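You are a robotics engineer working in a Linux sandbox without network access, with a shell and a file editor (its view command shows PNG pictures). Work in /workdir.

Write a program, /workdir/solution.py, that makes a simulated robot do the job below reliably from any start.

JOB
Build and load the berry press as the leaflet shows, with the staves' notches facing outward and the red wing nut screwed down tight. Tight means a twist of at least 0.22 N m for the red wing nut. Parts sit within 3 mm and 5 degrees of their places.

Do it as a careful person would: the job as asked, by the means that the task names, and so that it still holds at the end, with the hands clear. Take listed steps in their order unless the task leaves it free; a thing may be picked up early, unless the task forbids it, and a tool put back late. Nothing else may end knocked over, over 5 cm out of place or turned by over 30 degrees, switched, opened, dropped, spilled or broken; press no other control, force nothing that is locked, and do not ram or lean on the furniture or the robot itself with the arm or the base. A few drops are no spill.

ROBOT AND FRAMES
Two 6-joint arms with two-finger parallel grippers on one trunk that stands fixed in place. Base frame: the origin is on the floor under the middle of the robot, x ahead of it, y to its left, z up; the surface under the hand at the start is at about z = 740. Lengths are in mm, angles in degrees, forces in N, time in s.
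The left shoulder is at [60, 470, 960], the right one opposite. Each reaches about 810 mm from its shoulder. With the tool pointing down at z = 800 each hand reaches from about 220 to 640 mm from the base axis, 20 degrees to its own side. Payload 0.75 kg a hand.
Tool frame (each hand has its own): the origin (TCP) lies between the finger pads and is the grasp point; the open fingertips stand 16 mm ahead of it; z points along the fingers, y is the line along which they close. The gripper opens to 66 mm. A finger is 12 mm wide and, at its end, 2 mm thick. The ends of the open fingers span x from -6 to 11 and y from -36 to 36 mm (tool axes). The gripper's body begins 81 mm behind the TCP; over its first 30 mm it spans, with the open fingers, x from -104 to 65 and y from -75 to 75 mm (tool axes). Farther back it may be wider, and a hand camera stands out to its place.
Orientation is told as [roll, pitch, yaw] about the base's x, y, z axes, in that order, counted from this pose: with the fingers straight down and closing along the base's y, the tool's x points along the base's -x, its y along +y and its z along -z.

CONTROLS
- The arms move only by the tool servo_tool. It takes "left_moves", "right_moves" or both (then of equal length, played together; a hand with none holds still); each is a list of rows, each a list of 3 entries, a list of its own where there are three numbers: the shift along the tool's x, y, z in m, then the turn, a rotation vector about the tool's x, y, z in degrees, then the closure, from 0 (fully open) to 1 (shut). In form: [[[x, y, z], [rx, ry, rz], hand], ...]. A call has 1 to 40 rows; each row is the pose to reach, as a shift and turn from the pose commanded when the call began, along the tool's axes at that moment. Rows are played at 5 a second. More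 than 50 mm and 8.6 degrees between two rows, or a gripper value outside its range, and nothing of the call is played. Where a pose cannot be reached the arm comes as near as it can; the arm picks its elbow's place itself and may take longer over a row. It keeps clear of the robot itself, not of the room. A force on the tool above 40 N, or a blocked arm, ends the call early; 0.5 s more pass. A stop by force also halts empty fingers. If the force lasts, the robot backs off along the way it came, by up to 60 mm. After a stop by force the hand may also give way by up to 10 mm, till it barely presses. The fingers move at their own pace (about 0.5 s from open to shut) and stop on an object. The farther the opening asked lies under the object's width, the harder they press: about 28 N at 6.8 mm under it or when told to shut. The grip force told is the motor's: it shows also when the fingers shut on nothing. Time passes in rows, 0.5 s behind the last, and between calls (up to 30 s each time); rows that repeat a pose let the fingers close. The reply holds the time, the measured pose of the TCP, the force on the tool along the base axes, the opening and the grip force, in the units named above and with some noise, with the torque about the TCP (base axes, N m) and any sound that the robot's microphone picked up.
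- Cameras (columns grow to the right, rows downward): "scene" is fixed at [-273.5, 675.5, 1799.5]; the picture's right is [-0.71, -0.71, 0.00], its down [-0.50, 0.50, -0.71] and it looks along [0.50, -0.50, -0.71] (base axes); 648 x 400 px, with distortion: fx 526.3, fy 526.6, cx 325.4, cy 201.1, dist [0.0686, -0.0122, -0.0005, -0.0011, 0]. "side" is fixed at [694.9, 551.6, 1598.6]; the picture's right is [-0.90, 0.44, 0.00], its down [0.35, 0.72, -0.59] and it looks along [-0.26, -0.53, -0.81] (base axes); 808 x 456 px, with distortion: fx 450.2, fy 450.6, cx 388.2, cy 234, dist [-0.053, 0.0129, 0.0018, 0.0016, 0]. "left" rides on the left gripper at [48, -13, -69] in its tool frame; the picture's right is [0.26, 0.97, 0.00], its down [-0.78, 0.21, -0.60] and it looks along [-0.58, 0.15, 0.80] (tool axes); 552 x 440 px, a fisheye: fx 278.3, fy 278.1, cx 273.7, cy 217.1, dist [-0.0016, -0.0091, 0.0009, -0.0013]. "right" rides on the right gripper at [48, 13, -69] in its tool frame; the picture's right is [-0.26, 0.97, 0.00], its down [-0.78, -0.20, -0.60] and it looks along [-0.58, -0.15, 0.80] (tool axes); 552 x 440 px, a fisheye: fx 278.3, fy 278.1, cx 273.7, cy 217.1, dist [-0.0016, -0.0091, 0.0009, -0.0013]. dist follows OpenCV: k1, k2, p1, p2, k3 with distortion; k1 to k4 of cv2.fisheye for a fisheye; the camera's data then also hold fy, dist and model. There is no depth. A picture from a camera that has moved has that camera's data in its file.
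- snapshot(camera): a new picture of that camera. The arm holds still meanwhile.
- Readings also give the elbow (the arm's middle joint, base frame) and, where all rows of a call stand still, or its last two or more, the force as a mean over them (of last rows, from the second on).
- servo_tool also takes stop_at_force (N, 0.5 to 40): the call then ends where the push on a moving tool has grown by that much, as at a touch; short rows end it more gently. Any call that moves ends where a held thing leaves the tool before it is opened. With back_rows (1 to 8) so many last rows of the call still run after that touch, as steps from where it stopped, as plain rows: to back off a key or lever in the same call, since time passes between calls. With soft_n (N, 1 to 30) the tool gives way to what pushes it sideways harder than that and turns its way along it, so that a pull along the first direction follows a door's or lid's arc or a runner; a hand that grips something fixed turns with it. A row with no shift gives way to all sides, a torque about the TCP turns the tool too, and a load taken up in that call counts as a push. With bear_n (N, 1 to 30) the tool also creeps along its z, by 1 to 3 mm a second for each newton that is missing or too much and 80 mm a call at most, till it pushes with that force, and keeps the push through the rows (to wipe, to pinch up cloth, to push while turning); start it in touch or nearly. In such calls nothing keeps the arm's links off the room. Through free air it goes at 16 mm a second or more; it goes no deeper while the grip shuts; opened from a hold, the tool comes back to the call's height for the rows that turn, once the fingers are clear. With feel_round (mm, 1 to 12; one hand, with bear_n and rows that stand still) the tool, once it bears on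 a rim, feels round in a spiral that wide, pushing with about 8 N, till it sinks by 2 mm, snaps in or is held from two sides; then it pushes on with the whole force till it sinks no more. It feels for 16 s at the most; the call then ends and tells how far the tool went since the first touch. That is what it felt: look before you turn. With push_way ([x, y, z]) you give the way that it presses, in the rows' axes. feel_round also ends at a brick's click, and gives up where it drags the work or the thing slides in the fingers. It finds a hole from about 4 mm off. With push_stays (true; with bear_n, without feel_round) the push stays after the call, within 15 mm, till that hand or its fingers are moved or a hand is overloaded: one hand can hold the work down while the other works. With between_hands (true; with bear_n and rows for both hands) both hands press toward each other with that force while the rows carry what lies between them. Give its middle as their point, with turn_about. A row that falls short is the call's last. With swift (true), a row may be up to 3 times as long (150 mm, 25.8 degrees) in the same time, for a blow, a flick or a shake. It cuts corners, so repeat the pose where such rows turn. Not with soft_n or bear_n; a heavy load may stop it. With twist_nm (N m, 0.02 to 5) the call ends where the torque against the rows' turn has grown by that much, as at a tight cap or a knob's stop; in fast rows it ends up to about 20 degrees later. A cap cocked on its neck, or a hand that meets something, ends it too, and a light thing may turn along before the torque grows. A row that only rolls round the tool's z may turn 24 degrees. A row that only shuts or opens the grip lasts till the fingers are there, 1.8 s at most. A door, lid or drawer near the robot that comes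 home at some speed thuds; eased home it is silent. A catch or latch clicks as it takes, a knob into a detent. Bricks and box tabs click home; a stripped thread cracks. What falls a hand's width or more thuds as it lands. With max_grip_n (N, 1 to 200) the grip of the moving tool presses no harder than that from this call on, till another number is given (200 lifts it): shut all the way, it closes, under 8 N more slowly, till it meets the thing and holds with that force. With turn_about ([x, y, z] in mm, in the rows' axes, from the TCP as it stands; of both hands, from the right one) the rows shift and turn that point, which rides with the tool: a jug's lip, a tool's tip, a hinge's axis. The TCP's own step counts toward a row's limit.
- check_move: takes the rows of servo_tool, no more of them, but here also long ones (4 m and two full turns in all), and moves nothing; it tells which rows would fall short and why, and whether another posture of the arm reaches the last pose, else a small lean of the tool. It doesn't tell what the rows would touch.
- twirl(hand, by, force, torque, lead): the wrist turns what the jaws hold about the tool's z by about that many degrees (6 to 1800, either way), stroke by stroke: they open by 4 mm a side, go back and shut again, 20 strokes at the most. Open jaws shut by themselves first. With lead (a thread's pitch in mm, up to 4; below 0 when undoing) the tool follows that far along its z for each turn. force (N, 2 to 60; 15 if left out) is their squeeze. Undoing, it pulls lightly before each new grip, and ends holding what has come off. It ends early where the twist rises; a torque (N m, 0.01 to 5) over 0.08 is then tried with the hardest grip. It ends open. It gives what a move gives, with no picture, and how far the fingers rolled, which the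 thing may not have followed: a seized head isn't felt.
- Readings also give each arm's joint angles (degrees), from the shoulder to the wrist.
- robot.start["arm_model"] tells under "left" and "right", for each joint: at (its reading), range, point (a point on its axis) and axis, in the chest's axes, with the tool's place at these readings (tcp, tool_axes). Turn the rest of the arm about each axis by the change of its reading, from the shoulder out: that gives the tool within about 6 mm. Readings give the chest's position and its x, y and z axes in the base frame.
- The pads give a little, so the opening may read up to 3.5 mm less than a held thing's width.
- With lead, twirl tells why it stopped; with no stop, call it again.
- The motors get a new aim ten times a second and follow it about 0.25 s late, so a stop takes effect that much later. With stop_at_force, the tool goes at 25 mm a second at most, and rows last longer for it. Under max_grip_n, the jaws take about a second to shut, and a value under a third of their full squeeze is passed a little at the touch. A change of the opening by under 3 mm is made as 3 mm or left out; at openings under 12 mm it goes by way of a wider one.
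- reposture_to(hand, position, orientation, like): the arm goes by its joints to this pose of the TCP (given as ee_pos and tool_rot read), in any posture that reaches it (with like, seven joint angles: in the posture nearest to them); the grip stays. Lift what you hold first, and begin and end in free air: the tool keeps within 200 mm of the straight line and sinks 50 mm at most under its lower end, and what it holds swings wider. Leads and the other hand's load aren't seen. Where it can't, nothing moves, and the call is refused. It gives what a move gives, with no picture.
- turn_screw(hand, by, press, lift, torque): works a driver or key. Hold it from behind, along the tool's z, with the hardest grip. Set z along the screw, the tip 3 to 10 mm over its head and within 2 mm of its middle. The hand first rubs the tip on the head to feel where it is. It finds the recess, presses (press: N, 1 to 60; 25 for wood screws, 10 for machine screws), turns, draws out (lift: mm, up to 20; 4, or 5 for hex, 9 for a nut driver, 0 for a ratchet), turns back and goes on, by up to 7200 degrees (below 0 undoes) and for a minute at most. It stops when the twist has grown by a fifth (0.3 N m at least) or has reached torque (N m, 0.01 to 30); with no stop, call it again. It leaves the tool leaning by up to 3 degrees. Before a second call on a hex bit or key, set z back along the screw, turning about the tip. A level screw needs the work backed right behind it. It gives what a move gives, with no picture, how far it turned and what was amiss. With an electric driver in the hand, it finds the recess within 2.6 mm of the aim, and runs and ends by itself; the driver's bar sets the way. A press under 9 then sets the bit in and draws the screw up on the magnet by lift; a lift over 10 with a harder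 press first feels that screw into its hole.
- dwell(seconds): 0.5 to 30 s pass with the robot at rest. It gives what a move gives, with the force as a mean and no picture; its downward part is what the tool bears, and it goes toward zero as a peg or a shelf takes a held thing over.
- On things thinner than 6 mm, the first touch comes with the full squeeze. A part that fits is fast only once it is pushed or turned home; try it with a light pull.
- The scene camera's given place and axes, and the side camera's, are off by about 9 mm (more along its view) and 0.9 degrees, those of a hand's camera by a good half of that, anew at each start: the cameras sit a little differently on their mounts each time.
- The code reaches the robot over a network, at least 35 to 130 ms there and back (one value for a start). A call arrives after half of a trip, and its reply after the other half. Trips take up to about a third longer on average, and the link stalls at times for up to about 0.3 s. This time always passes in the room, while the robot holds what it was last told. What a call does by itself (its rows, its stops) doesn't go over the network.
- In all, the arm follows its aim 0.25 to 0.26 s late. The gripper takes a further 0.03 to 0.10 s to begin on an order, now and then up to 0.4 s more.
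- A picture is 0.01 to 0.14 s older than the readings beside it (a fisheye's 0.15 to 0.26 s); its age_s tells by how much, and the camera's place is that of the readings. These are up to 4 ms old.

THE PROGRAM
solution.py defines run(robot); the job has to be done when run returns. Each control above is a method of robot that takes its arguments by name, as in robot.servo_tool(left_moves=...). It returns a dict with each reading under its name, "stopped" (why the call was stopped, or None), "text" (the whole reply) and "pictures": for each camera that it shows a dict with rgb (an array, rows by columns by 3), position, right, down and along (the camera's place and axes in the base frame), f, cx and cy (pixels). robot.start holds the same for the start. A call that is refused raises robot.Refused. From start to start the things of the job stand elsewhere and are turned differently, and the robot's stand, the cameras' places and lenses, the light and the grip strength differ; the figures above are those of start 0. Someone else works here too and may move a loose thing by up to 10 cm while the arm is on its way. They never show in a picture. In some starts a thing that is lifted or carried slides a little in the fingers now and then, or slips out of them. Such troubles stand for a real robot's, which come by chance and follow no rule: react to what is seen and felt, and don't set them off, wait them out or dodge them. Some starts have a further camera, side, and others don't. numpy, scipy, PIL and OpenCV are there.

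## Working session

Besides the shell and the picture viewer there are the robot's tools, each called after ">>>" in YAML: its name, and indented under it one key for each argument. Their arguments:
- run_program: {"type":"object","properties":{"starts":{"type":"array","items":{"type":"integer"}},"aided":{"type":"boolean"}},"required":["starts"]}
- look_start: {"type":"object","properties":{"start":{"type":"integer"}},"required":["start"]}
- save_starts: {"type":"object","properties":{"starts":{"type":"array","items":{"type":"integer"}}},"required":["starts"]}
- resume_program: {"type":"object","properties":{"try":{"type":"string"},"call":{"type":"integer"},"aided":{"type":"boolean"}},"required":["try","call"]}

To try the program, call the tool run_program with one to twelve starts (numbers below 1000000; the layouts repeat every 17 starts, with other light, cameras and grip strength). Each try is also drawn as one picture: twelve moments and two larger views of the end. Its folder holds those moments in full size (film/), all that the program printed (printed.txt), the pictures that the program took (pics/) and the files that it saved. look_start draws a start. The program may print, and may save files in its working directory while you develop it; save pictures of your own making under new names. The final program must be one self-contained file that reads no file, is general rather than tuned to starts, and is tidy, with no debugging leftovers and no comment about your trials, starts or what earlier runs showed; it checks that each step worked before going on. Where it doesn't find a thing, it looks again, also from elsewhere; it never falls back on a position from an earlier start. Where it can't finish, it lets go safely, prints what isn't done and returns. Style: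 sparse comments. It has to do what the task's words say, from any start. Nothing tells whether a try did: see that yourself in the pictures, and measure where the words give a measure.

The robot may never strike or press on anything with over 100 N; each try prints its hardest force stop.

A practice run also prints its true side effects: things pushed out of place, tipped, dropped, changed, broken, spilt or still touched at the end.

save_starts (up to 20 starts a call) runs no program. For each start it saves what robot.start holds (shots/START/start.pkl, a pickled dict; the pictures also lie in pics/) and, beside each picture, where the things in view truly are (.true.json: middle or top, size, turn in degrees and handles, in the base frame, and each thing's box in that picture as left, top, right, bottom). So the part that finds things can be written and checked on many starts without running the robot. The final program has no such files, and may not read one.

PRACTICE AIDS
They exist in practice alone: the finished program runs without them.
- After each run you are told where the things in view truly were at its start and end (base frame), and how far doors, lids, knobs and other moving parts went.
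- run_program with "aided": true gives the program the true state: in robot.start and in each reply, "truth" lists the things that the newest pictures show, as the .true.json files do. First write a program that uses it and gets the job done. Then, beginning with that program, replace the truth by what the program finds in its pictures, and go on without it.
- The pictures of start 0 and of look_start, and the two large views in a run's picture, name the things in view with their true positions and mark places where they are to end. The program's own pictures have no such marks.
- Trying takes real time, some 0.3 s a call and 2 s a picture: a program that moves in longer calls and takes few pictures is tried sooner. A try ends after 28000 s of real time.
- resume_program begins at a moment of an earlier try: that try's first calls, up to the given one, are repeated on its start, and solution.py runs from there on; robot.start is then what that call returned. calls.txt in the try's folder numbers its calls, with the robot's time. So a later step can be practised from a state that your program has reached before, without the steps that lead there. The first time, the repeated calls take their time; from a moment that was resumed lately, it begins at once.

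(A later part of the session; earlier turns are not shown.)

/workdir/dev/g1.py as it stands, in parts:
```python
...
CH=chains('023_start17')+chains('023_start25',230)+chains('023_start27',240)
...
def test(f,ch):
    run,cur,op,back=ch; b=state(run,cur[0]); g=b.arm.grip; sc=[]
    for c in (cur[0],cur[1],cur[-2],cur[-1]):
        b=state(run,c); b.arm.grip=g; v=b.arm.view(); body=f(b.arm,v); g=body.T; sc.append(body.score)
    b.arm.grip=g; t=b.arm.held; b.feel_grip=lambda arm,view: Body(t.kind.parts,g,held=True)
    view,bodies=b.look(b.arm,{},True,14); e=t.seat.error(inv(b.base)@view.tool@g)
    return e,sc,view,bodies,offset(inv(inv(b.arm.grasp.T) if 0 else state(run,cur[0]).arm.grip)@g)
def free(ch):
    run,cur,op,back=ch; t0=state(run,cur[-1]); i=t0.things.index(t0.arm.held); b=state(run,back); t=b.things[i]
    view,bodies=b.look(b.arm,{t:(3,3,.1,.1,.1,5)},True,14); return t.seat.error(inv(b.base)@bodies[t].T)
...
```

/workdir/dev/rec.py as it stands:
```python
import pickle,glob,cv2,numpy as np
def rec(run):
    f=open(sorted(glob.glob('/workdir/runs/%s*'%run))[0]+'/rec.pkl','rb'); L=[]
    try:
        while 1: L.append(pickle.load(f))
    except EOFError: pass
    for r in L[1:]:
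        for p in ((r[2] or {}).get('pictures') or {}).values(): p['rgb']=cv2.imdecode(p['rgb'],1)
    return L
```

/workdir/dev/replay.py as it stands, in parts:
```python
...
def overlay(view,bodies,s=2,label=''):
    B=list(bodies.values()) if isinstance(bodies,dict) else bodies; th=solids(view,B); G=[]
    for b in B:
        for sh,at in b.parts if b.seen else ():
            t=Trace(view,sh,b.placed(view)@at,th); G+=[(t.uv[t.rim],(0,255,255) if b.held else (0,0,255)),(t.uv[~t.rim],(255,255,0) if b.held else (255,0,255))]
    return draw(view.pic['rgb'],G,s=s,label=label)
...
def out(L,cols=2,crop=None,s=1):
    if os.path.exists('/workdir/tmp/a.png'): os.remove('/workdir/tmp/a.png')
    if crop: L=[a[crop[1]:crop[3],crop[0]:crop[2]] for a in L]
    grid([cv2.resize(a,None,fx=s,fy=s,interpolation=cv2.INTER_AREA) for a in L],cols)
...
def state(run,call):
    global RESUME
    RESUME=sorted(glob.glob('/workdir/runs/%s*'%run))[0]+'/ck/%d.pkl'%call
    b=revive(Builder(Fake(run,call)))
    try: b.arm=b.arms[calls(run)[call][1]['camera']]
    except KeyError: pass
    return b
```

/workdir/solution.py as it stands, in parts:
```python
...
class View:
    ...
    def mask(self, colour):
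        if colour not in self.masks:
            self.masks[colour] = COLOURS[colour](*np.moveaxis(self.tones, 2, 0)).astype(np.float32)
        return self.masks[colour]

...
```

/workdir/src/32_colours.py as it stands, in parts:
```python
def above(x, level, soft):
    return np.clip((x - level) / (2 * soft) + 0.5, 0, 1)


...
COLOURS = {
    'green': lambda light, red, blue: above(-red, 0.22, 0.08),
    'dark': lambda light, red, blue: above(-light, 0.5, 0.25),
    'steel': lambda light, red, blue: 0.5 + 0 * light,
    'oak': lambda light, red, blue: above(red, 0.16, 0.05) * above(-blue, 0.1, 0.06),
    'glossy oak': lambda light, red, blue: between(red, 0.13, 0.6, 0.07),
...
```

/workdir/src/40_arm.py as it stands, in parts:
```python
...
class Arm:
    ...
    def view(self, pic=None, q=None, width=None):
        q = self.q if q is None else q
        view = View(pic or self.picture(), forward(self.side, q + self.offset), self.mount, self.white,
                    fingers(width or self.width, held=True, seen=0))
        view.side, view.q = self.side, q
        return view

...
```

```bash
cd /workdir && cat src/60_hands.py src/70_job.py
```

```text
# ---------------------------------------------------------------- handling

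SQUEEZE = {BAG: 18}
GENTLE = (7, 3)


class Handler(Planner):
    rack_known = False

    def roomy(self, arm, T):
        return self.relief().room(apply(T, hand_cloud(arm.side, OPEN))) >= 7.5

    def pick(self, thing, arm, grasp, T):
        """Looks at a part from just behind the grasp and takes it; False if it isn't as expected."""
        kind, twist = thing.kind, inv(thing.T) @ T
        hover = T @ grasp.T @ pose(z=-BACK)
        opening = OPEN if abs(wrap(yaw_of(twist), kind.period)) > 1 else grasp.opening
        wide = OPEN if self.roomy(arm, hover) else opening
        if abs(arm.width - wide) > 4:
            arm.open(wide)
        self.travel(arm, hover)
        if not self.sight(arm, thing) or max(gap(T, thing.T @ twist)) > 9:
            return False
        goal = thing.T @ twist @ grasp.entry
        near = goal @ pose(z=-28)
        arm.closure = 1 - opening / OPEN
        arm.follow(arm.line(goal @ pose(z=-38)) + arm.line(near, goal @ pose(z=-38)))
        arm.settle(near, within=1.2)
        arm.move(goal, GENTLE)
        arm.settle(goal, within=1.8)
        arm.close(SQUEEZE.get(kind, 200))
        log('gripped', arm.width, grasp.width, arm.squeeze, change(goal, arm.tool))  #D
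        if kind is STAVE and 12 < arm.width < 15:
            arm.open(17)
            arm.move(shifted(arm.tool, 5 * EZ), GENTLE)
            arm.close(200)
            log('gripped again', arm.width, change(goal, arm.tool))  #D
        if not -4.5 < arm.width - grasp.width < 3.5:
            thing.failures[arm.side, grasp] += 1
            self.release(arm, opening)
            return False
        arm.held, arm.grasp, arm.grip, arm.girth = thing, grasp, inv(grasp.T), arm.width
        rise = clearance(thing.seat)
        thing.seat, thing.amiss = None, False
        arm.move(shifted(arm.tool, rise * EZ), GENTLE, rest=0)
        return True

    def sight(self, arm, thing):
        """Measures a part's pose from near by; False if it isn't there."""
        kind = thing.kind
        mates = [t for t in self.of(kind) if norm(t.T[:3, 3] - thing.T[:3, 3]) < 110 and bool(t.seat) == bool(thing.seat)]
        doubt = (1.5, 1.5, 1, 2, 2, 3) if thing.seat else (1.5, 1.5, 0, 1, 1, 2) if kind is STAVE else (6, 6, 0, 0, 0, 6)
        view, bodies = self.look(arm, {t: doubt for t in mates}, bool(thing.seat), 26)
        if kind is STAVE and not self.rack_known:
            self.rack_known = True
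            self.flip_staves()
            flipped = self.look(arm, {t: doubt for t in mates}, False, 26, arm.view(view.pic))[1]
            log('rack', [round(sum(b[t].score for t in mates), 1) for b in (bodies, flipped)])  #D
            if sum(flipped[t].score - bodies[t].score for t in mates) > 0:
                return False
            self.flip_staves()
        good = merit(view, bodies[thing])
        log('sight', kind.name, 'score %.2f merit %.2f' % (bodies[thing].score, good), bodies[thing].d, change(arm.tool, view.tool))  #D
        if bodies[thing].score < 0.35 or good < 0.08:
            self.find(thing)
            return False
        arm.adopt(view)
        thing.T = bodies[thing].T
        return True

    def flip_staves(self):
        for thing in self.of(STAVE):
            thing.T = thing.T @ pose(yaw=180)

    def aim(self, arm, goal, seat, reach=6):
        """Looks at the held part and its seat; returns the tool pose that puts the one in the other."""
        doubts = {t: (0.7, 0.7, 0.5, 0.7, 0.7, 1) for t in self.things if t.seat and seat and seat.kind not in (BAG, STAVE)}
        view, bodies = self.look(arm, doubts, bool(seat), reach)
        log('aim', 'press %.2f' % bodies['press'].score, change(arm.tool, view.tool), view.spread)  #D
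        if seat:
            arm.adopt(view)
            arm.bias = 0.8 * arm.bias + 0.2 * arm.offset
        return goal @ inv(arm.grip)

    def align(self, arm, goal, seat, height):
        """Steadies the held part that high over its goal, by eye; returns the tool pose at the goal."""
        for _ in range(3):
            T = goal @ inv(arm.grip)
            arm.settle(lean_to_reach(arm.side, shifted(T, height * EZ), arm.grip[:3, 3]), arm.grip[:3, 3], 0.7 if seat else 3)
            if not seat:
                break
            T = self.aim(arm, goal, seat)
            d = arm.miss(shifted(T, height * EZ), arm.grip[:3, 3])
            log('gate', d)  #D
            if norm(d[:2]) < 1.1 and norm(d[3:]) < 2.2:
                break
        return T

    def present(self, arm, goal, seat):
        """Brings the held part to rest just over the mouth of its seat; returns the tool pose under it at the goal's level."""
        depth, start = 2, goal
        if seat:
            frame = self.base @ seat.at
            depth, start, goal = seat.depth, *(frame @ shift @ inv(frame) @ goal for shift in (seat.aside, seat.mouth))
        self.travel(arm, lean_to_reach(arm.side, shifted(start @ inv(arm.grip), (depth + 16) * EZ), arm.grip[:3, 3]))
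        T = self.aim(arm, goal, seat, 16)
        over, gate = (lean_to_reach(arm.side, shifted(T, (depth + h) * EZ), arm.grip[:3, 3]) for h in (14, 4))
        arm.follow(arm.line(over) + arm.line(gate, over), GENTLE)
        return self.align(arm, goal, seat, depth + 4)

    @staticmethod
    def sink(arm, T, height):
        """Lowers the held part straight down to that height over its goal; returns the height it has reached."""
        arm.move(shifted(arm.tool, (arm.miss(T, arm.grip[:3, 3])[2] + height) * EZ), CREEP, rest=1)
        log('sunk to', height, arm.miss(T, arm.grip[:3, 3]), arm.force)  #D
        return -arm.miss(T, arm.grip[:3, 3])[2]

    def lower(self, arm, goal, seat):
        """Takes the held part to its goal; False if it hangs on the way."""
        T, fall = self.present(arm, goal, seat), seat.fall if seat else 0
        if seat and self.sink(arm, T, seat.depth - 10) > seat.depth - 3:
            return False
        if seat and seat.pause:
            if seat.depth > seat.pause + 13 and self.sink(arm, T, seat.pause) > seat.pause + 7:
                return False
            T = self.align(arm, goal, seat, seat.pause)
            height = self.sink(arm, T, 0.5)
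            if height > 4.5:
                return False
            arm.settle(shifted(T, height * EZ), arm.grip[:3, 3], 0.8)
            return True
        return any(self.sink(arm, T, fall - 2) < fall + limit for limit in (1.5, 4.5))

    def put(self, arm, goal, seat):
        """Sets the held part down; where it hangs, backs off and returns False."""
        thing = arm.held
        if not self.lower(arm, goal, seat):
            arm.sag = SAG
            arm.move(shifted(arm.tool, (arm.miss(goal @ inv(arm.grip), arm.grip[:3, 3])[2] + clearance(seat) + 5) * EZ), GENTLE)
            return False
        thing.T, thing.seat = goal, seat
        self.release(arm, arm.grasp.opening + 2)
        if seat:
            self.inspect(arm, thing)
        return True

    def set_aside(self, arm):
        """Puts the held part on a free spot of the table."""
        kind, relief, home = arm.held.kind, self.relief(arm.held), SHOULDER[arm.side]
        for T in self.spots(kind, relief, lambda p: norm(p - arm.tool[:3, 3]) + 3 * abs(norm((p - home)[:2]) - 430)):
            cost, goal = station(arm.side, kind, T, arm.grasp, relief, clearance(None))
            if cost < 6:
                return self.put(arm, goal, None)
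        return False

    def release(self, arm, opening):
        arm.ease()
        arm.open(opening)
        hover = arm.tool @ pose(z=-BACK)
        arm.move(hover, (10, 3), rest=0)
        if self.roomy(arm, hover):
            arm.open()

    def inspect(self, arm, thing):
        """Measures how a part and its mate sit in their seats, and marks those that have to be set again."""
        mates = [t for t in self.of(thing.kind) if t is thing or (t.seat and t.seat.pause)]
        view, bodies = self.look(arm, {t: (2, 2, 3, 3, 3, 3) for t in mates}, True, 12)
        arm.adopt(view)
        for t in mates:
            if t is thing or bodies[t].score > 0.45:
                t.T = bodies[t].T
                t.amiss = t.seat.rejects(inv(self.base) @ t.T)
            log('PLACED' if t is thing else 'mate', t.kind.name, 'score %.2f merit %.2f' % (bodies[t].score, merit(view, bodies[t])), t.seat.error(inv(self.base) @ t.T), 'AMISS' * t.amiss)  #D

    def recover(self, arm):
        """After a move that was cut short: lifts the hand clear, and finds the part again if it has fallen."""
        thing = arm.held
        dropped = thing and arm.width < arm.girth / 2
        log('RECOVER', thing and thing.kind.name, 'held' * bool(arm.held), 'dropped' * bool(dropped), arm.tool[:3, 3], arm.width)  #D
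        arm.sync()
        if dropped:
            thing.T, arm.held = pose(*(arm.tool @ arm.grip)[:2, 3], thing.kind.level, yaw_of(arm.tool @ arm.grip)), None
        elif not arm.held:
            arm.open(max(arm.width, 14))
        arm.move(lean_to_reach(arm.side, shifted(arm.tool, 30 * EZ), np.zeros(3)), GENTLE)
        if dropped:
            arm.move(lean_to_reach(arm.side, shifted(arm.tool, 40 * EZ), np.zeros(3)))
            arm.open()
            self.find(thing)


# ---------------------------------------------------------------- the job

TURNING = Grasp((0, 0, 15), 0, 0, 33.2, 16, pad=(0, 0, 8))
PITCH, SEATED, TWIST = 2.3, 181.2, 0.35
ROLL, RISE = 168.0, 26.0


class Builder(Handler):
    def draw_base(self):
        for _ in range(8):
            side, shift, hindrances = self.better_place()
            log('base at', offset(self.base), 'awkward', self.awkwardness(self.base[:3, 3]), 'shift', side, shift)  #D
            if shift is None:
                return
            if hindrances:
                self.carry(self.clearing(hindrances[0], shift), hindrances[0].kind)
                continue
            arm, T = self.arms[side], self.rim_grasp(side, shift)
            self.travel(arm, T @ pose(z=-60))
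            if not self.check_base(arm):
                self.find_base()
                continue
            arm.open(15)
            arm.move(T @ pose(z=-24))
            arm.settle(T @ pose(z=-20), within=1)
            arm.move(T, CREEP)
            arm.close(200)
            log('rim', change(T, arm.tool))  #D
            self.drag(arm, shift)
            arm.open(13)
            arm.sag = SAG
            arm.move(arm.tool @ pose(z=-70))
            arm.open()
            if not self.place_base(arm):
                self.find_base()

    def drag(self, arm, shift):
        """Draws the base by its rim, keeping the fingers from climbing out."""
        start, moved = arm.tool, np.zeros(3)
        aim = shifted(start, -10 * EZ)
        for _ in range(20):
            if norm(shift - moved) < 5 or arm.width < 2:
                break
            last, aim = aim, shifted(aim, (shift - moved) * min(1, 20 / norm(shift - moved)))
            arm.sag = SAG
            try:
                arm.follow(arm.line(aim, last), (3, 2), rest=0)
                aim = shifted(aim, np.clip(0.5 * (arm.force[2] - 1), -5, 5) * EZ)
            except Slipped:
                aim = shifted(start, change(start, arm.tool)[:3] * [1, 1, 0] - 8 * EZ)
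            moved = change(start, arm.tool)[:3] * [1, 1, 0]
            log('drag', change(start, arm.tool), change(arm.tool, aim)[:3], arm.width, arm.force)  #D
        arm.sag = SAG
        arm.follow([joints(arm.side, shifted(start, moved))], CREEP)
        self.base = shifted(self.base, moved)

    def carry(self, move, kind):
        if not move:
            raise Unfinished('no way was found to move the ' + kind.name)
        thing, arm, grasp, T, goal, seat = move
        log('move', arm.side, GRASPS[kind].index(grasp), 'lean %.0f' % lean_of(T @ grasp.T @ DOWN), T[:3, 3], goal[:3, 3], bool(seat))  #D
        for attempt in range(8):
            try:
                if not arm.held and (attempt or not self.pick(thing, arm, grasp, T)):
                    return
                if self.put(arm, goal, seat) if attempt < 5 else self.set_aside(arm):
                    return
            except Slipped:
                self.recover(arm)
            thing.failures[arm.side, grasp] += 1
        raise Unfinished('the ' + kind.name + ' could not be put down')

    def fill(self, seats):
        """Fills seats of one kind, the farthest first, and sets again what sits badly."""
        kind, resets = seats[0].kind, Counter()
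        seats = sorted(seats, key=lambda s: -norm((self.base @ s.at)[:3, 3] - SHOULDER['left']))
        for _ in range(14 + 3 * len(seats)):
            done = [t.seat for t in self.of(kind) if t.seat and (not t.amiss or resets[t.seat] > 2)]
            seat = next((s for s in seats if s not in done), None)
            if seat is None:
                return
            there = [t for t in self.of(kind) if t.seat is seat]
            resets[seat] += len(there)
            self.carry(self.plan(there or [t for t in self.of(kind) if t.seat not in seats[:seats.index(seat)]], seat), kind)
        raise Unfinished('the ' + kind.name + ' would not go into its place')

    def hub(self, arm, nut):
        """The tool's pose on the nut that leaves the wrist the longest stroke."""
        poses = [pose(*self.base[:2, 3], nut.T[2, 3], yaw_of(nut.T) + a) @ TURNING.T for a in (0, 180)]
        return min(poses, key=lambda T: (joints(arm.side, T)[5] - arm.offset[5] + ROLL) % 360)

    def sight_nut(self, arm, nut):
        """Measures how high the nut stands on the spindle and how it is turned."""
        pic, fits = arm.picture(), []
        for spin in (0, 60, -60):
            body = Body(NUT.parts, pose(*self.base[:2, 3], nut.T[2, 3], yaw_of(nut.T) + spin), (0.5, 0.5, 4, 1, 1, 20))
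            swing(arm.view(pic), body, [[0], [0], span(6, 2), [0], [0], span(32, 4)])
            nut.T, expected = body.T, nut.T
            view, bodies = self.look(arm, {nut: (0.5, 0.5, 3, 1, 1, 6)}, True, 12, arm.view(pic))
            fits.append((bodies[nut].score, view, bodies[nut].T))
            nut.T = expected
            log('nut %.2f' % bodies[nut].score, offset(inv(self.base) @ bodies[nut].T), body.d[[2, 5]], bodies[nut].d[[2, 5]])  #D
            if bodies[nut].score > 0.45:
                break
        _, view, nut.T = max(fits, key=lambda f: f[0])
        arm.adopt(view)

    def stroke(self, arm, nut):
        """Turns the nut on as far as the wrist goes; True if the twist has risen to the mark."""
        arm.roll(joints(arm.side, self.hub(arm, nut))[5] - (arm.q + arm.offset)[5], 23)
        self.sight_nut(arm, nut)
        goal = self.hub(arm, nut)
        spin = joints(arm.side, goal)[5] - (arm.q + arm.offset)[5]
        if abs(spin) > 5:
            arm.roll(spin, 23)
        arm.settle(goal @ pose(z=-RISE), within=1)
        arm.move(goal, GENTLE)
        arm.settle(goal, within=1)
        arm.close(200)
        start, tight = arm.q[5], False
        try:
            if abs(arm.width - TURNING.width) < 4:
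                arm.roll(ROLL - start, 3 if nut.T[2, 3] < TABLE + SEATED + 4 else 12, twist_nm=TWIST)
        except Slipped:
            tight = abs(arm.reply[arm.side + '_wrist_torque'][2]) > TWIST - 0.05
        log('stroke', arm.q[5] - start, arm.width, change(goal, arm.tool)[:3], arm.force, arm.reply[arm.side + '_wrist_torque'], tight)  #D
        nut.T = shifted(nut.T @ pose(yaw=start - arm.q[5]), PITCH * (start - arm.q[5]) / 360 * EZ)
        if not arm.synced:
            arm.sync()
        arm.ease()
        arm.open(TURNING.opening)
        arm.move(shifted(arm.tool, RISE * EZ), (10, 3), rest=0)
        return tight

    def screw(self):
        nut, = self.of(NUT)
        arm = min(self.arms.values(), key=lambda arm: norm((self.base[:3, 3] - SHOULDER[arm.side])[:2]))
        arm.open(TURNING.opening)
        self.travel(arm, lean_to_reach(arm.side, self.hub(arm, nut) @ pose(z=-RISE), np.zeros(3)))
        for _ in range(30):
            try:
                if self.stroke(arm, nut) and nut.T[2, 3] < TABLE + SEATED + 4:
                    self.sight_nut(arm, nut)  #D
                    return
            except Slipped:
                self.recover(arm)
        raise Unfinished('the wing nut would not come tight')

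    def persist(self, step, *arguments):
        """Takes a step up again after a move of it was cut short."""
        for attempt in range(4):
            try:
                if attempt and self.busy:
                    self.recover(self.busy)
                    if self.busy.held and not self.set_aside(self.busy):
                        continue
                return step(*arguments)
            except Slipped as reason:
                why = reason
        raise Unfinished('the arm was stopped: %s' % why)

    def build(self):
        for step in (self.survey, self.draw_base):
            if step.__name__ in self.__dict__.setdefault('passed', []): continue  #D
            self.persist(step)
            self.passed.append(step.__name__); mark(self, step.__name__)  #D
        for seats in SEATS.values():
            self.persist(self.fill, seats)
            mark(self, seats[0].kind.name)  #D
        self.persist(self.screw)

    def leave(self):
        """Lets go of what is held and takes the hands away."""
        arm = self.busy
        for _ in range(3 if arm else 0):
            try:
                if arm.held:
                    arm.move(shifted(arm.tool, self.relief(arm.held).drop(apply(arm.tool @ arm.grip, arm.held.kind.shape.skin(4))) * -EZ), CREEP)
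                    self.release(arm, arm.width + 8)
                return self.park(arm)
            except Slipped:
                arm.sync()
                arm.open(arm.width + 8)


def run(robot):
    builder = Builder(robot)
    builder = revive(builder)  #D
    try:
        builder.build()
    except Unfinished as reason:
        print('Not finished:', reason)
    builder.leave()
```

```bash
cd /workdir && cat dev/g1.py; echo ------; cat dev/replay.py; echo -----; cat dev/harness.py; echo ----; cat lg; cat dev/ov.py; ls runs | tail -20; ls dev
```

```text
from replay import *
import replay,re
replay.log=lambda *a:0
def chains(run,last=9999):
    L=open(glob.glob('/workdir/runs/%s*/log.txt'%run)[0]).read().split('\n'); out=[]; cur=[]
    for l in L:
        m=re.match(r'\[(\d+) \d+\] (\w+) ?(\w*)',l)
        if not m or int(m[1])>last: continue
        if m[2]=='gripped': cur=[]
        if m[2]=='grip' and (not cur or cur[-1]!=int(m[1])): cur.append(int(m[1]))
        if m[2]=='T' and m[3]=='open': op=int(m[1])
        if m[2]=='T' and m[3]=='back': out.append((run,cur,op,int(m[1])))
    return out
CH=chains('023_start17')+chains('023_start25',230)+chains('023_start27',240)
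def old(arm,view):
    body = Body(arm.held.kind.parts, arm.grip, (2.5, 0.7, 2.5, 1.5, 5, 2.5), held=True, pivot=pose(4, 0, 8))
    swing(view, body, [span(6, 2), [0], span(6, 2), span(2, 2), span(12, 1.5), [0]]); fit(view, [body], reach=6); return body
def new(arm,view,sig=(2.5,1,2.5,1.5,5,5),reach=6):
    piv=arm.grip.copy(); piv[:3,3]=4,0,8
    body = Body(arm.held.kind.parts, arm.grip, sig, held=True, pivot=piv)
    swing(view, body, [span(6, 2), [0], span(6, 3), [0], span(12, 2), span(9,1.5)]); fit(view, [body], reach=reach); return body
def test(f,ch):
    run,cur,op,back=ch; b=state(run,cur[0]); g=b.arm.grip; sc=[]
    for c in (cur[0],cur[1],cur[-2],cur[-1]):
        b=state(run,c); b.arm.grip=g; v=b.arm.view(); body=f(b.arm,v); g=body.T; sc.append(body.score)
    b.arm.grip=g; t=b.arm.held; b.feel_grip=lambda arm,view: Body(t.kind.parts,g,held=True)
    view,bodies=b.look(b.arm,{},True,14); e=t.seat.error(inv(b.base)@view.tool@g)
    return e,sc,view,bodies,offset(inv(inv(b.arm.grasp.T) if 0 else state(run,cur[0]).arm.grip)@g)
def free(ch):
    run,cur,op,back=ch; t0=state(run,cur[-1]); i=t0.things.index(t0.arm.held); b=state(run,back); t=b.things[i]
    view,bodies=b.look(b.arm,{t:(3,3,.1,.1,.1,5)},True,14); return t.seat.error(inv(b.base)@bodies[t].T)
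if __name__=='__main__':
  for ch in CH:
    try: f=free(ch); [state(ch[0],c) for c in ch[1]]
    except EOFError: continue
    o=[ch[0][-2:],ch[1][-1],f[[0,1,4]]]
    for m in (old,new):
        e,sc,_,_,d=test(m,ch); o+=['|',(e-f)[[0,1,2,4]],'%.2f'%sc[-1]]
    print(*o,d[3:],flush=True)
------
"""state(run,call) -> builder at that checkpoint, whose arms' picture() gives the recorded one"""
from tools import *
from rec import rec as _rec
import functools,time
use(globals()); exec(open('/workdir/dev/harness.py').read())
def log(*a): print(*['%.2f'%x if isinstance(x,(float,np.floating)) else x for x in a])
SHOWN=[]
def overlay(view,bodies,s=2,label=''):
    B=list(bodies.values()) if isinstance(bodies,dict) else bodies; th=solids(view,B); G=[]
    for b in B:
        for sh,at in b.parts if b.seen else ():
            t=Trace(view,sh,b.placed(view)@at,th); G+=[(t.uv[t.rim],(0,255,255) if b.held else (0,0,255)),(t.uv[~t.rim],(255,255,0) if b.held else (255,0,255))]
    return draw(view.pic['rgb'],G,s=s,label=label)
def show(view,bodies): SHOWN.append((view,bodies))
def out(L,cols=2,crop=None,s=1):
    if os.path.exists('/workdir/tmp/a.png'): os.remove('/workdir/tmp/a.png')
    if crop: L=[a[crop[1]:crop[3],crop[0]:crop[2]] for a in L]
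    grid([cv2.resize(a,None,fx=s,fy=s,interpolation=cv2.INTER_AREA) for a in L],cols)
@functools.lru_cache(3)
def calls(run): return {r[2]['call']:r for r in _rec(run)[1:] if r[2]}
class Fake(_Rec):
    start=pickle.load(open('/workdir/shots/0/start.pkl','rb'))
    def __init__(s,run,call): s.run,s.call=run,call
    def snapshot(s,camera): return calls(s.run)[s.call][2]
def state(run,call):
    global RESUME
    RESUME=sorted(glob.glob('/workdir/runs/%s*'%run))[0]+'/ck/%d.pkl'%call
    b=revive(Builder(Fake(run,call)))
    try: b.arm=b.arms[calls(run)[call][1]['camera']]
    except KeyError: pass
    return b
-----


# ---------------------------------------------------------------- dev harness
import pickle as _pk, time as _time, os as _os, traceback as _tb, sys as _sys
np.set_printoptions(precision=1, suppress=True, linewidth=200)
RESUME = None
_S = dict(calls=0, pics=0, t0=_time.time(), log=None, rec=None, clock=0, shows=0)
def log(*a):
    if _S['log'] is None: _S['log'] = open('log.txt', 'w')
    print('[%d %.0f]' % (_S['calls'], _S['clock']), *['%.2f' % x if isinstance(x, (float, np.floating)) else x for x in a], file=_S['log'], flush=True)
def show(view, bodies):
    _os.makedirs('ov', exist_ok=True); B = list(bodies.values()); th = solids(view, B)
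    a = (255 * (view.pic['rgb'][:, :, ::-1] / 255.) ** .7).astype(np.uint8); a = cv2.resize(a, None, fx=2, fy=2, interpolation=cv2.INTER_CUBIC)
    for b in B:
        for s, at in b.parts if b.seen else ():
            t = Trace(view, s, b.placed(view) @ at, th)
            for u, r in zip(t.uv, t.rim): cv2.circle(a, tuple((((u + .5) * 2 - .5) * 16).astype(int).tolist()), 14, (0, 255, 255) if b.held else (0, 0, 255) if r else (255, 0, 255), -1, cv2.LINE_AA, 4)
    _S['shows'] += 1; cv2.imwrite('ov/%03d_%d.jpg' % (_S['calls'], _S['shows']), a[::-1, ::-1], [1, 85])
class _Pk(_pk.Pickler):
    def persistent_id(s, o):
        if isinstance(o, _Rec): return ('robot',)
        if isinstance(o, Kind): return ('kind', [k for k, v in globals().items() if v is o][0])
        if isinstance(o, Grasp): return ('grasp', *[(list(GRASPS).index(k), v.index(o)) for k, v in GRASPS.items() if o in v][0])
        if isinstance(o, Seat): return ('seat', list(SEATS).index(o.kind), SEATS[o.kind].index(o))
    def reducer_override(s, o):
        if type(o) in (Arm, Thing): return (dict, (), None, None, iter([('__cls', type(o).__name__)] + list(o.__dict__.items())))
        return NotImplemented
def mark(b, name):
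    _os.makedirs('ck', exist_ok=True); log('MARK', name, 'real %.0f' % (_time.time() - _S['t0']))
    _keep(b)
def _keep(b):
    try: _os.makedirs('ck', exist_ok=True); _Pk(open('ck/%d.pkl' % _S['calls'], 'wb')).dump(b.__dict__)
    except Exception as e: log('NOKEEP', e)
def revive(b):
    _S['b'] = b
    if not RESUME: return b
    class U(_pk.Unpickler):
        def persistent_load(s, p): return b.arms['left'].robot if p[0] == 'robot' else globals()[p[1]] if p[0] == 'kind' else GRASPS[list(GRASPS)[p[1]]][p[2]] if p[0] == 'grasp' else SEATS[list(SEATS)[p[1]]][p[2]]
    memo = {}
    def back(o):
        if id(o) in memo: return memo[id(o)]
        if isinstance(o, dict) and '__cls' in o:
            x = memo[id(o)] = object.__new__(globals()[o['__cls']]); x.__dict__.update({k: back(v) if k != 'reply' else v for k, v in o.items() if k != '__cls'}); return x
        if isinstance(o, Counter): return o
        if isinstance(o, dict): return {k: back(v) for k, v in o.items()}
        return [back(v) for v in o] if isinstance(o, list) else o
    d = U(open(RESUME, 'rb')).load(); b.__dict__.update(back(d)); _S['calls'] = int(RESUME.split('/')[-1][:-4]); return b
class _Rec:
    def __init__(s, r): s.r, s.start, s.Refused = r, r.start, r.Refused; s.f = open('rec.pkl', 'wb'); _pk.dump({k: v for k, v in r.start.items() if k != 'pictures'}, s.f)
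    def __getattr__(s, name):
        def call(**kw):
            try: out = getattr(s.r, name)(**kw)
            except s.Refused as e: log('REFUSED', name, e); _pk.dump((name, kw, None), s.f); raise
            _S['calls'] += 1; _S['clock'] = out.get('clock', _S['clock'])
            keep = dict(out)
            if out.get('pictures'): keep['pictures'] = {k: dict(p, rgb=cv2.imencode('.png', p['rgb'])[1]) for k, p in out['pictures'].items()}
            keep['call'] = _S['calls']; _pk.dump((name, kw, keep), s.f); s.f.flush()
            if name == 'snapshot' and _S.get('b'): _keep(_S['b'])
            if 'sound' in out['text'].lower() or 'hear' in out['text'].lower(): log('SOUND', [l for l in out['text'].split('\n') if 'sound' in l.lower() or 'hear' in l.lower()])
            return out
        return call
_run = run
def run(robot):
    try: _run(_Rec(robot))
    except Exception: log(_tb.format_exc()); print(_tb.format_exc().split('\n')[-2][:100])
    log('END real %.0f' % (_time.time() - _S['t0']))
----
#!/bin/bash
# lg RUN [pattern] : compact log
f=$(ls -d /workdir/runs/$1* | head -1)/log.txt
grep -v '^left_\|^rig\|^  ' $f | grep -E "${2:-.}" | sed -E 's/ +/ /g; s/\[ /[/g; s/ \]/]/g; s/-0\.([] ])/0\1/g; s/\.([] ])/\1/g' | cut -c1-${W:-150}
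"""ov.py RUN cols scale name... [CROP=l,t,r,b env, in 2x px]"""
import sys,glob,os,cv2
from tools import grid
d=sorted(glob.glob('/workdir/runs/%s*'%sys.argv[1]))[0]; s=float(sys.argv[3]); L=[]
crop=[int(x) for x in os.environ.get('CROP','100,200,1004,880').split(',')]
for n in sys.argv[4:]:
    for f in sorted(glob.glob(f'{d}/ov/{int(n):03d}_*'))[-1:]:
        a=cv2.imread(f)[crop[1]:crop[3],crop[0]:crop[2]]; a=cv2.resize(a,None,fx=s,fy=s,interpolation=cv2.INTER_AREA); cv2.putText(a,n,(4,14),0,.5,(0,255,255)); L.append(a)
if os.path.exists('/workdir/tmp/a.png'): os.remove('/workdir/tmp/a.png')
grid(L,int(sys.argv[2]))
018_start9
019_start0
019_start16
019_start7
020_start7
021_start17
021_start19
021_start20
021_start25
021_start27
021_start33
022_start17
022_start19
022_start20
022_start25
022_start27
022_start33
023_start17
023_start25
023_start27
an1.py
an2.py
b1.py
b2.py
b3.py
bagtrack.py
base.pkl
base1.py
base2.py
c1.py
c2.py
cal1.pkl
cal1.py
cal2.py
calrun.py
cam.py
cl.py
crops.py
d1.py
d2.py
d3.py
data.py
e1.py
ed.py
f1.py
f2.py
f3.py
g1.py
h1.py
harness.py
jl.py
lay.py
lib0.py
m1.py
m2.py
m3.py
mont.py
names.py
ov.py
p3.py
parts1.py
parts2.py
pick1.py
plantest.py
pt2.py
pv.py
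rec.py
rect.py
replay.py
s1.py
sfit.py
shapefit.py
st1.py
sv.pkl
sv.py
t1.py
t2.py
tools.py
top.py
```

```bash
cd /workdir/dev && cat > g2.py <<'E'
from g1 import *
L=[]
for ch in [CH[0],CH[3],CH[-1]]:
    run,cur,op,back=ch
    try: b=state(run,cur[-1])
    except EOFError: continue
    v=b.arm.view(); li,r,bl=np.moveaxis(v.tones,2,0)
    rgb=(255*(v.pic['rgb'][:,:,::-1]/255.)**.6).astype(np.uint8)
    def g(x,lo,hi): return cv2.applyColorMap(np.clip((x-lo)/(hi-lo)*255,0,255).astype(np.uint8),cv2.COLORMAP_JET)
    old=above(r,0.08,0.06)*above(bl-0.4*r,0.03,0.05)
    L+=[a[::-1,::-1][140:440,100:450] for a in (rgb,g(r,-.2,1),g(bl,-.3,.6),g(old,0,1))]
    print(run,cur[-1],b.arm.side,v.pic['rgb'].mean())
out(L,4,s=.9)
E
python3 g2.py; python3 -c "
from g1 import *
print([(c[0][-2:],c[1][0],c[1][-1]) for c in CH])"
```

```text
023_start17 76 right 79.76043999780413
023_start17 177 left 83.70846371321915
023_start27 234 right 76.97641222002635
[('17', 59, 76), ('17', 110, 119), ('17', 136, 147), ('17', 164, 177), ('17', 194, 217), ('17', 234, 248), ('17', 265, 274), ('17', 293, 314), ('17', 330, 352), ('17', 371, 386), ('25', 55, 78), ('25', 94, 103), ('25', 119, 128), ('25', 144, 160), ('25', 176, 185), ('25', 202, 221), ('27', 94, 114), ('27', 131, 234)]
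```

View /workdir/tmp/a.png

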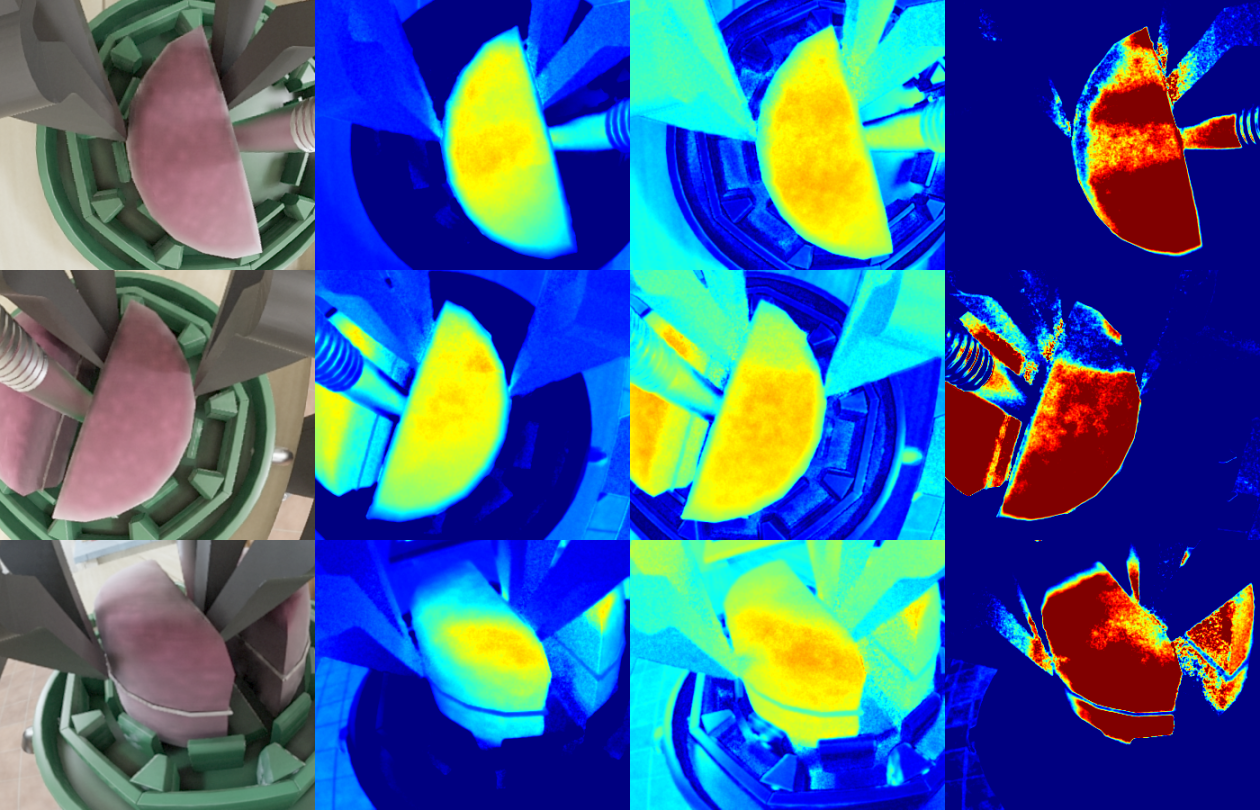

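```bash
cd /workdir/dev && grep -n "berry" ../solution.py | head; cat > g2.py <<'E'
from g1 import *
L=[]
for ch in [CH[0],CH[3],CH[11]]:
    run,cur,op,back=ch
    try: b=state(run,cur[-1])
    except EOFError: continue
    v=b.arm.view(); li,r,bl=np.moveaxis(v.tones,2,0)
    def g(x,lo,hi): return cv2.applyColorMap(np.clip((x-lo)/(hi-lo)*255,0,255).astype(np.uint8),cv2.COLORMAP_JET)
    e,sc,view,bodies,d=test(new,ch); print(e,sc,d,free(ch))
    L+=[a[::-1,::-1][280:880,200:900] for a in (cv2.resize(g(v.mask('berry'),0,1),None,fx=2,fy=2),overlay(view,bodies))]
out([L[0],L[2],L[4],L[1],L[3],L[5]],3,s=.6)
E
python3 g2.py; head -20 tools.py
```

```text
355:    return Shape('berry').hull([(x, y - 29.5, z) for r, flat, z in rings for x, y in arc(r, flat, 17)], step=3, sharp=80)
473:    'berry': lambda light, red, blue: between(red, 0.04, 0.74, 0.05) * above(blue, 0.12, 0.05) * above(red + blue + 0.15 * light, 0.27, 0.07),
[-2.1 -1.  -4.   3.1  3.3] [np.float64(0.37362000362473374), np.float64(0.5269911094364939), np.float64(0.5106281394344045), np.float64(0.4770948201717396)] [-1.2 -0.6 -2.2  0.4  0.2  1.7] [-0.2 -2.9 -0.   0.   4.2]
[ 1.7  1.  -2.1  3.2 -1. ] [np.float64(0.4350840789819014), np.float64(0.5379465115982368), np.float64(0.5398924141687292), np.float64(0.5289063742311612)] [ 1.7  0.9 -4.6 -0.4 -3.2 -0. ] [-1.2 -0.5 -0.   0.  -2.7]
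[-2.2  2.  -2.8  3.8  0.2] [np.float64(0.5501620942502154), np.float64(0.6640192825637342), np.float64(0.655686162109674), np.float64(0.6498000107275025)] [ 0.8  3.7 -1.9  0.8  0.2  0.8] [-0.7 -0.9 -0.   0.   1.9]
import sys,os,json,pickle,glob,numpy as np,cv2
np.set_printoptions(precision=2,suppress=True,linewidth=170)
def source(upto='99'):
    return ''.join(open(f).read() for f in sorted(glob.glob('/workdir/src/*.py')) if os.path.basename(f)[:2]<=upto)
def use(g,upto='99'):
    for f in sorted(glob.glob('/workdir/src/*.py')):
        if os.path.basename(f)[:2]<=upto: exec(compile(open(f).read(),f,'exec'),g)
def load(path):
    d=json.load(open(path[:-4]+'.json')); d['rgb']=cv2.imread(path)[:,:,::-1].copy()
    for k in('position','right','down','along','dist'): d[k]=np.array(d[k],float)
    return d
def draw(rgb,groups,s=2,gamma=.7,crop=None,flip=True,label=''):
    a=cv2.resize((255*(rgb[:,:,::-1]/255.)**gamma).astype(np.uint8),None,fx=s,fy=s,interpolation=cv2.INTER_CUBIC)
    for uv,col in groups:
        for u in uv: cv2.circle(a,tuple((((u+.5)*s-.5)*16).astype(int).tolist()),int(16*max(.8,s*.35)),col,-1,cv2.LINE_AA,4)
    if crop is not None: a=a[int(crop[1]*s):int(crop[3]*s),int(crop[0]*s):int(crop[2]*s)]
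    a=a[::-1,::-1].copy() if flip else a.copy()
    cv2.putText(a,label,(4,14),0,0.5,(0,255,255),1); return a
def grid(L,cols,out='/workdir/tmp/a.png'):
    h=max(a.shape[0] for a in L);w=max(a.shape[1] for a in L)
```

View /workdir/tmp/a.png

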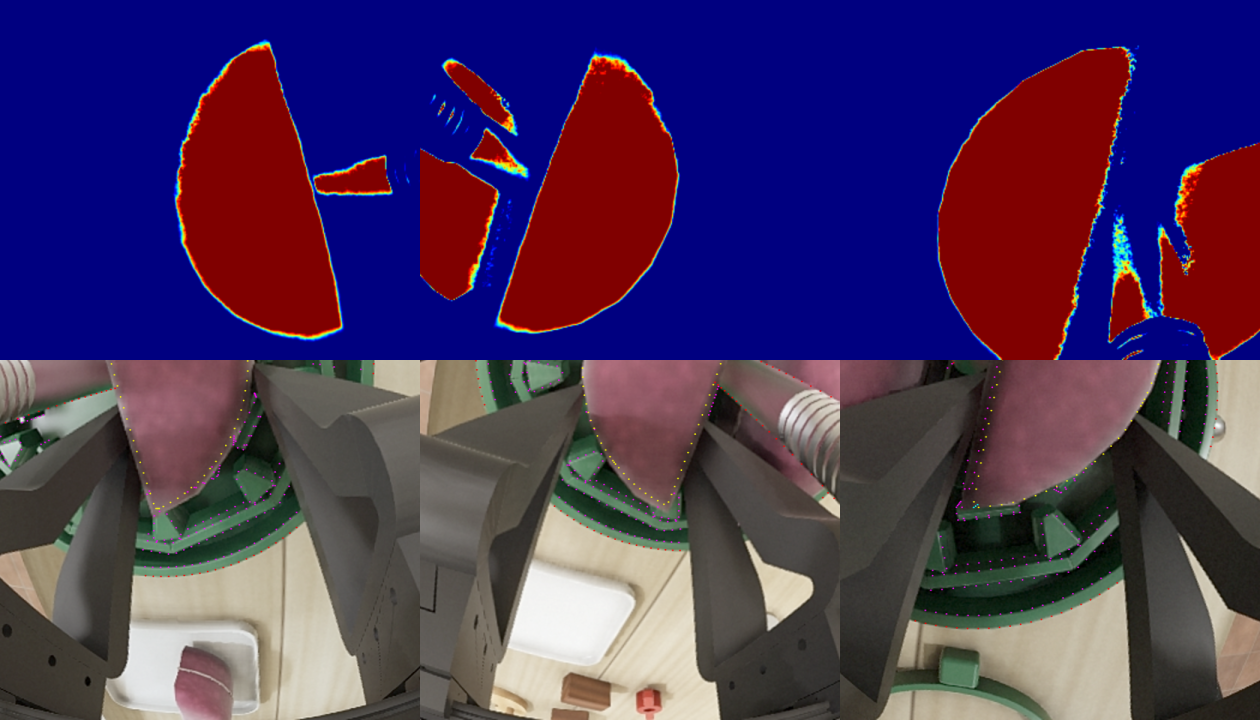

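```bash
cd /workdir/dev && cat > g2.py <<'E'
from g1 import *
L=[]
for ch in [CH[0],CH[11]]:
    run,cur,op,back=ch
    e,sc,view,bodies,d=test(new,ch)
    a=overlay(view,{k:x for k,x in bodies.items() if x.held},3)
    cs,_=cv2.findContours((cv2.resize(view.mask('berry'),None,fx=3,fy=3)[::-1,::-1]>.5).astype(np.uint8),cv2.RETR_LIST,cv2.CHAIN_APPROX_NONE)
    cv2.drawContours(a,cs,-1,(255,0,0),1)
    L.append(a[0:950,450:1150])
out(L,2,s=.9)
E
python3 g2.py
```

```text
(no output)
```

View /workdir/tmp/a.png

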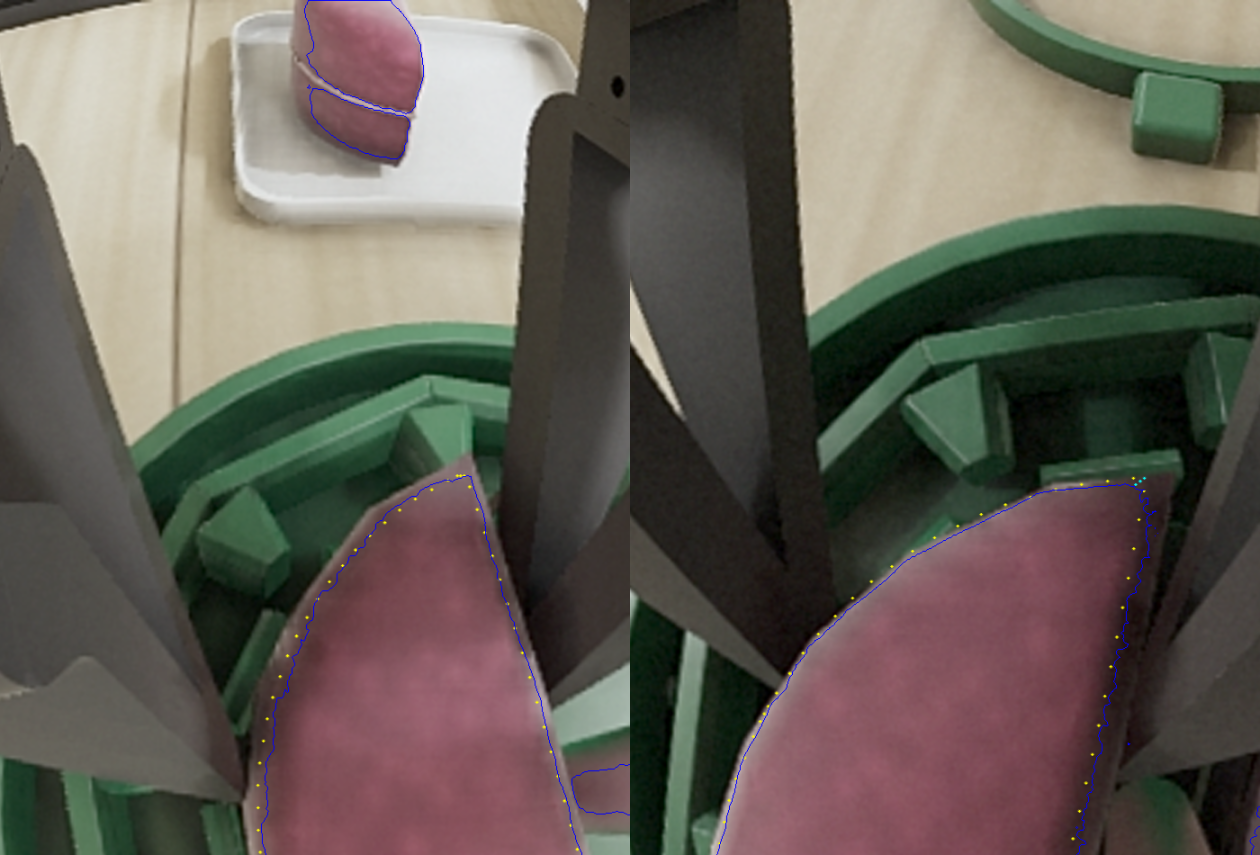

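```bash
cd /workdir/dev && cat > g3.py <<'E'
from g1 import *
import sys
M={'old':lambda l,r,b: above(r,0.08,0.06)*above(b-0.4*r,0.03,0.05),
 'perm':lambda l,r,b: above(r,0.0,0.08)*above(b,0.05,0.08),
 'perm2':lambda l,r,b: above(r,0.05,0.1)*above(r+b,0.15,0.15),
 'lin':lambda l,r,b: above(r,0.03,0.15)*above(b,0.03,0.06)}
R={}
for k in sys.argv[1:]:
  replay.COLOURS['berry']=M[k]; E=[]
  for ch in CH:
    try: f=free(ch); [state(ch[0],c) for c in ch[1]]
    except EOFError: continue
    e,sc,_,_,d=test(new,ch); E.append(np.r_[f[[0,1,4]],(e-f)[[0,1,2,3,4]],sc[-1]])
  E=np.array(E); print(k,'rms',np.sqrt((E[:,3:8]**2).mean(0)),'mean',E[:,3:].mean(0),'max',abs(E[:,3:8]).max(0),flush=True); np.save('/workdir/tmp/g3_%s.npy'%k,E)
E
(python3 g3.py old perm & python3 g3.py perm2 lin; wait)
```

```text
perm2 rms [1.9 1.1 1.5 2.8 1.5] mean [ 0.2  0.   0.9  2.3 -0.4  0.7] max [3.9 1.9 3.8 5.5 4.8]
old rms [3.2 1.6 1.7 1.9 2.8] mean [0.4 0.4 0.8 1.4 0.7 0.7] max [10.5  4.   3.9  5.7  6.9]
lin rms [2.1 1.2 1.6 3.4 1.4] mean [ 0.1  0.2  1.   2.7 -0.1  0.8] max [4.8 2.  3.8 7.  4.8]
perm rms [2.2 1.2 1.6 4.5 1.5] mean [0.3 0.4 1.  3.4 0.1 0.8] max [ 4.7  2.   3.8 13.   4.7]
```

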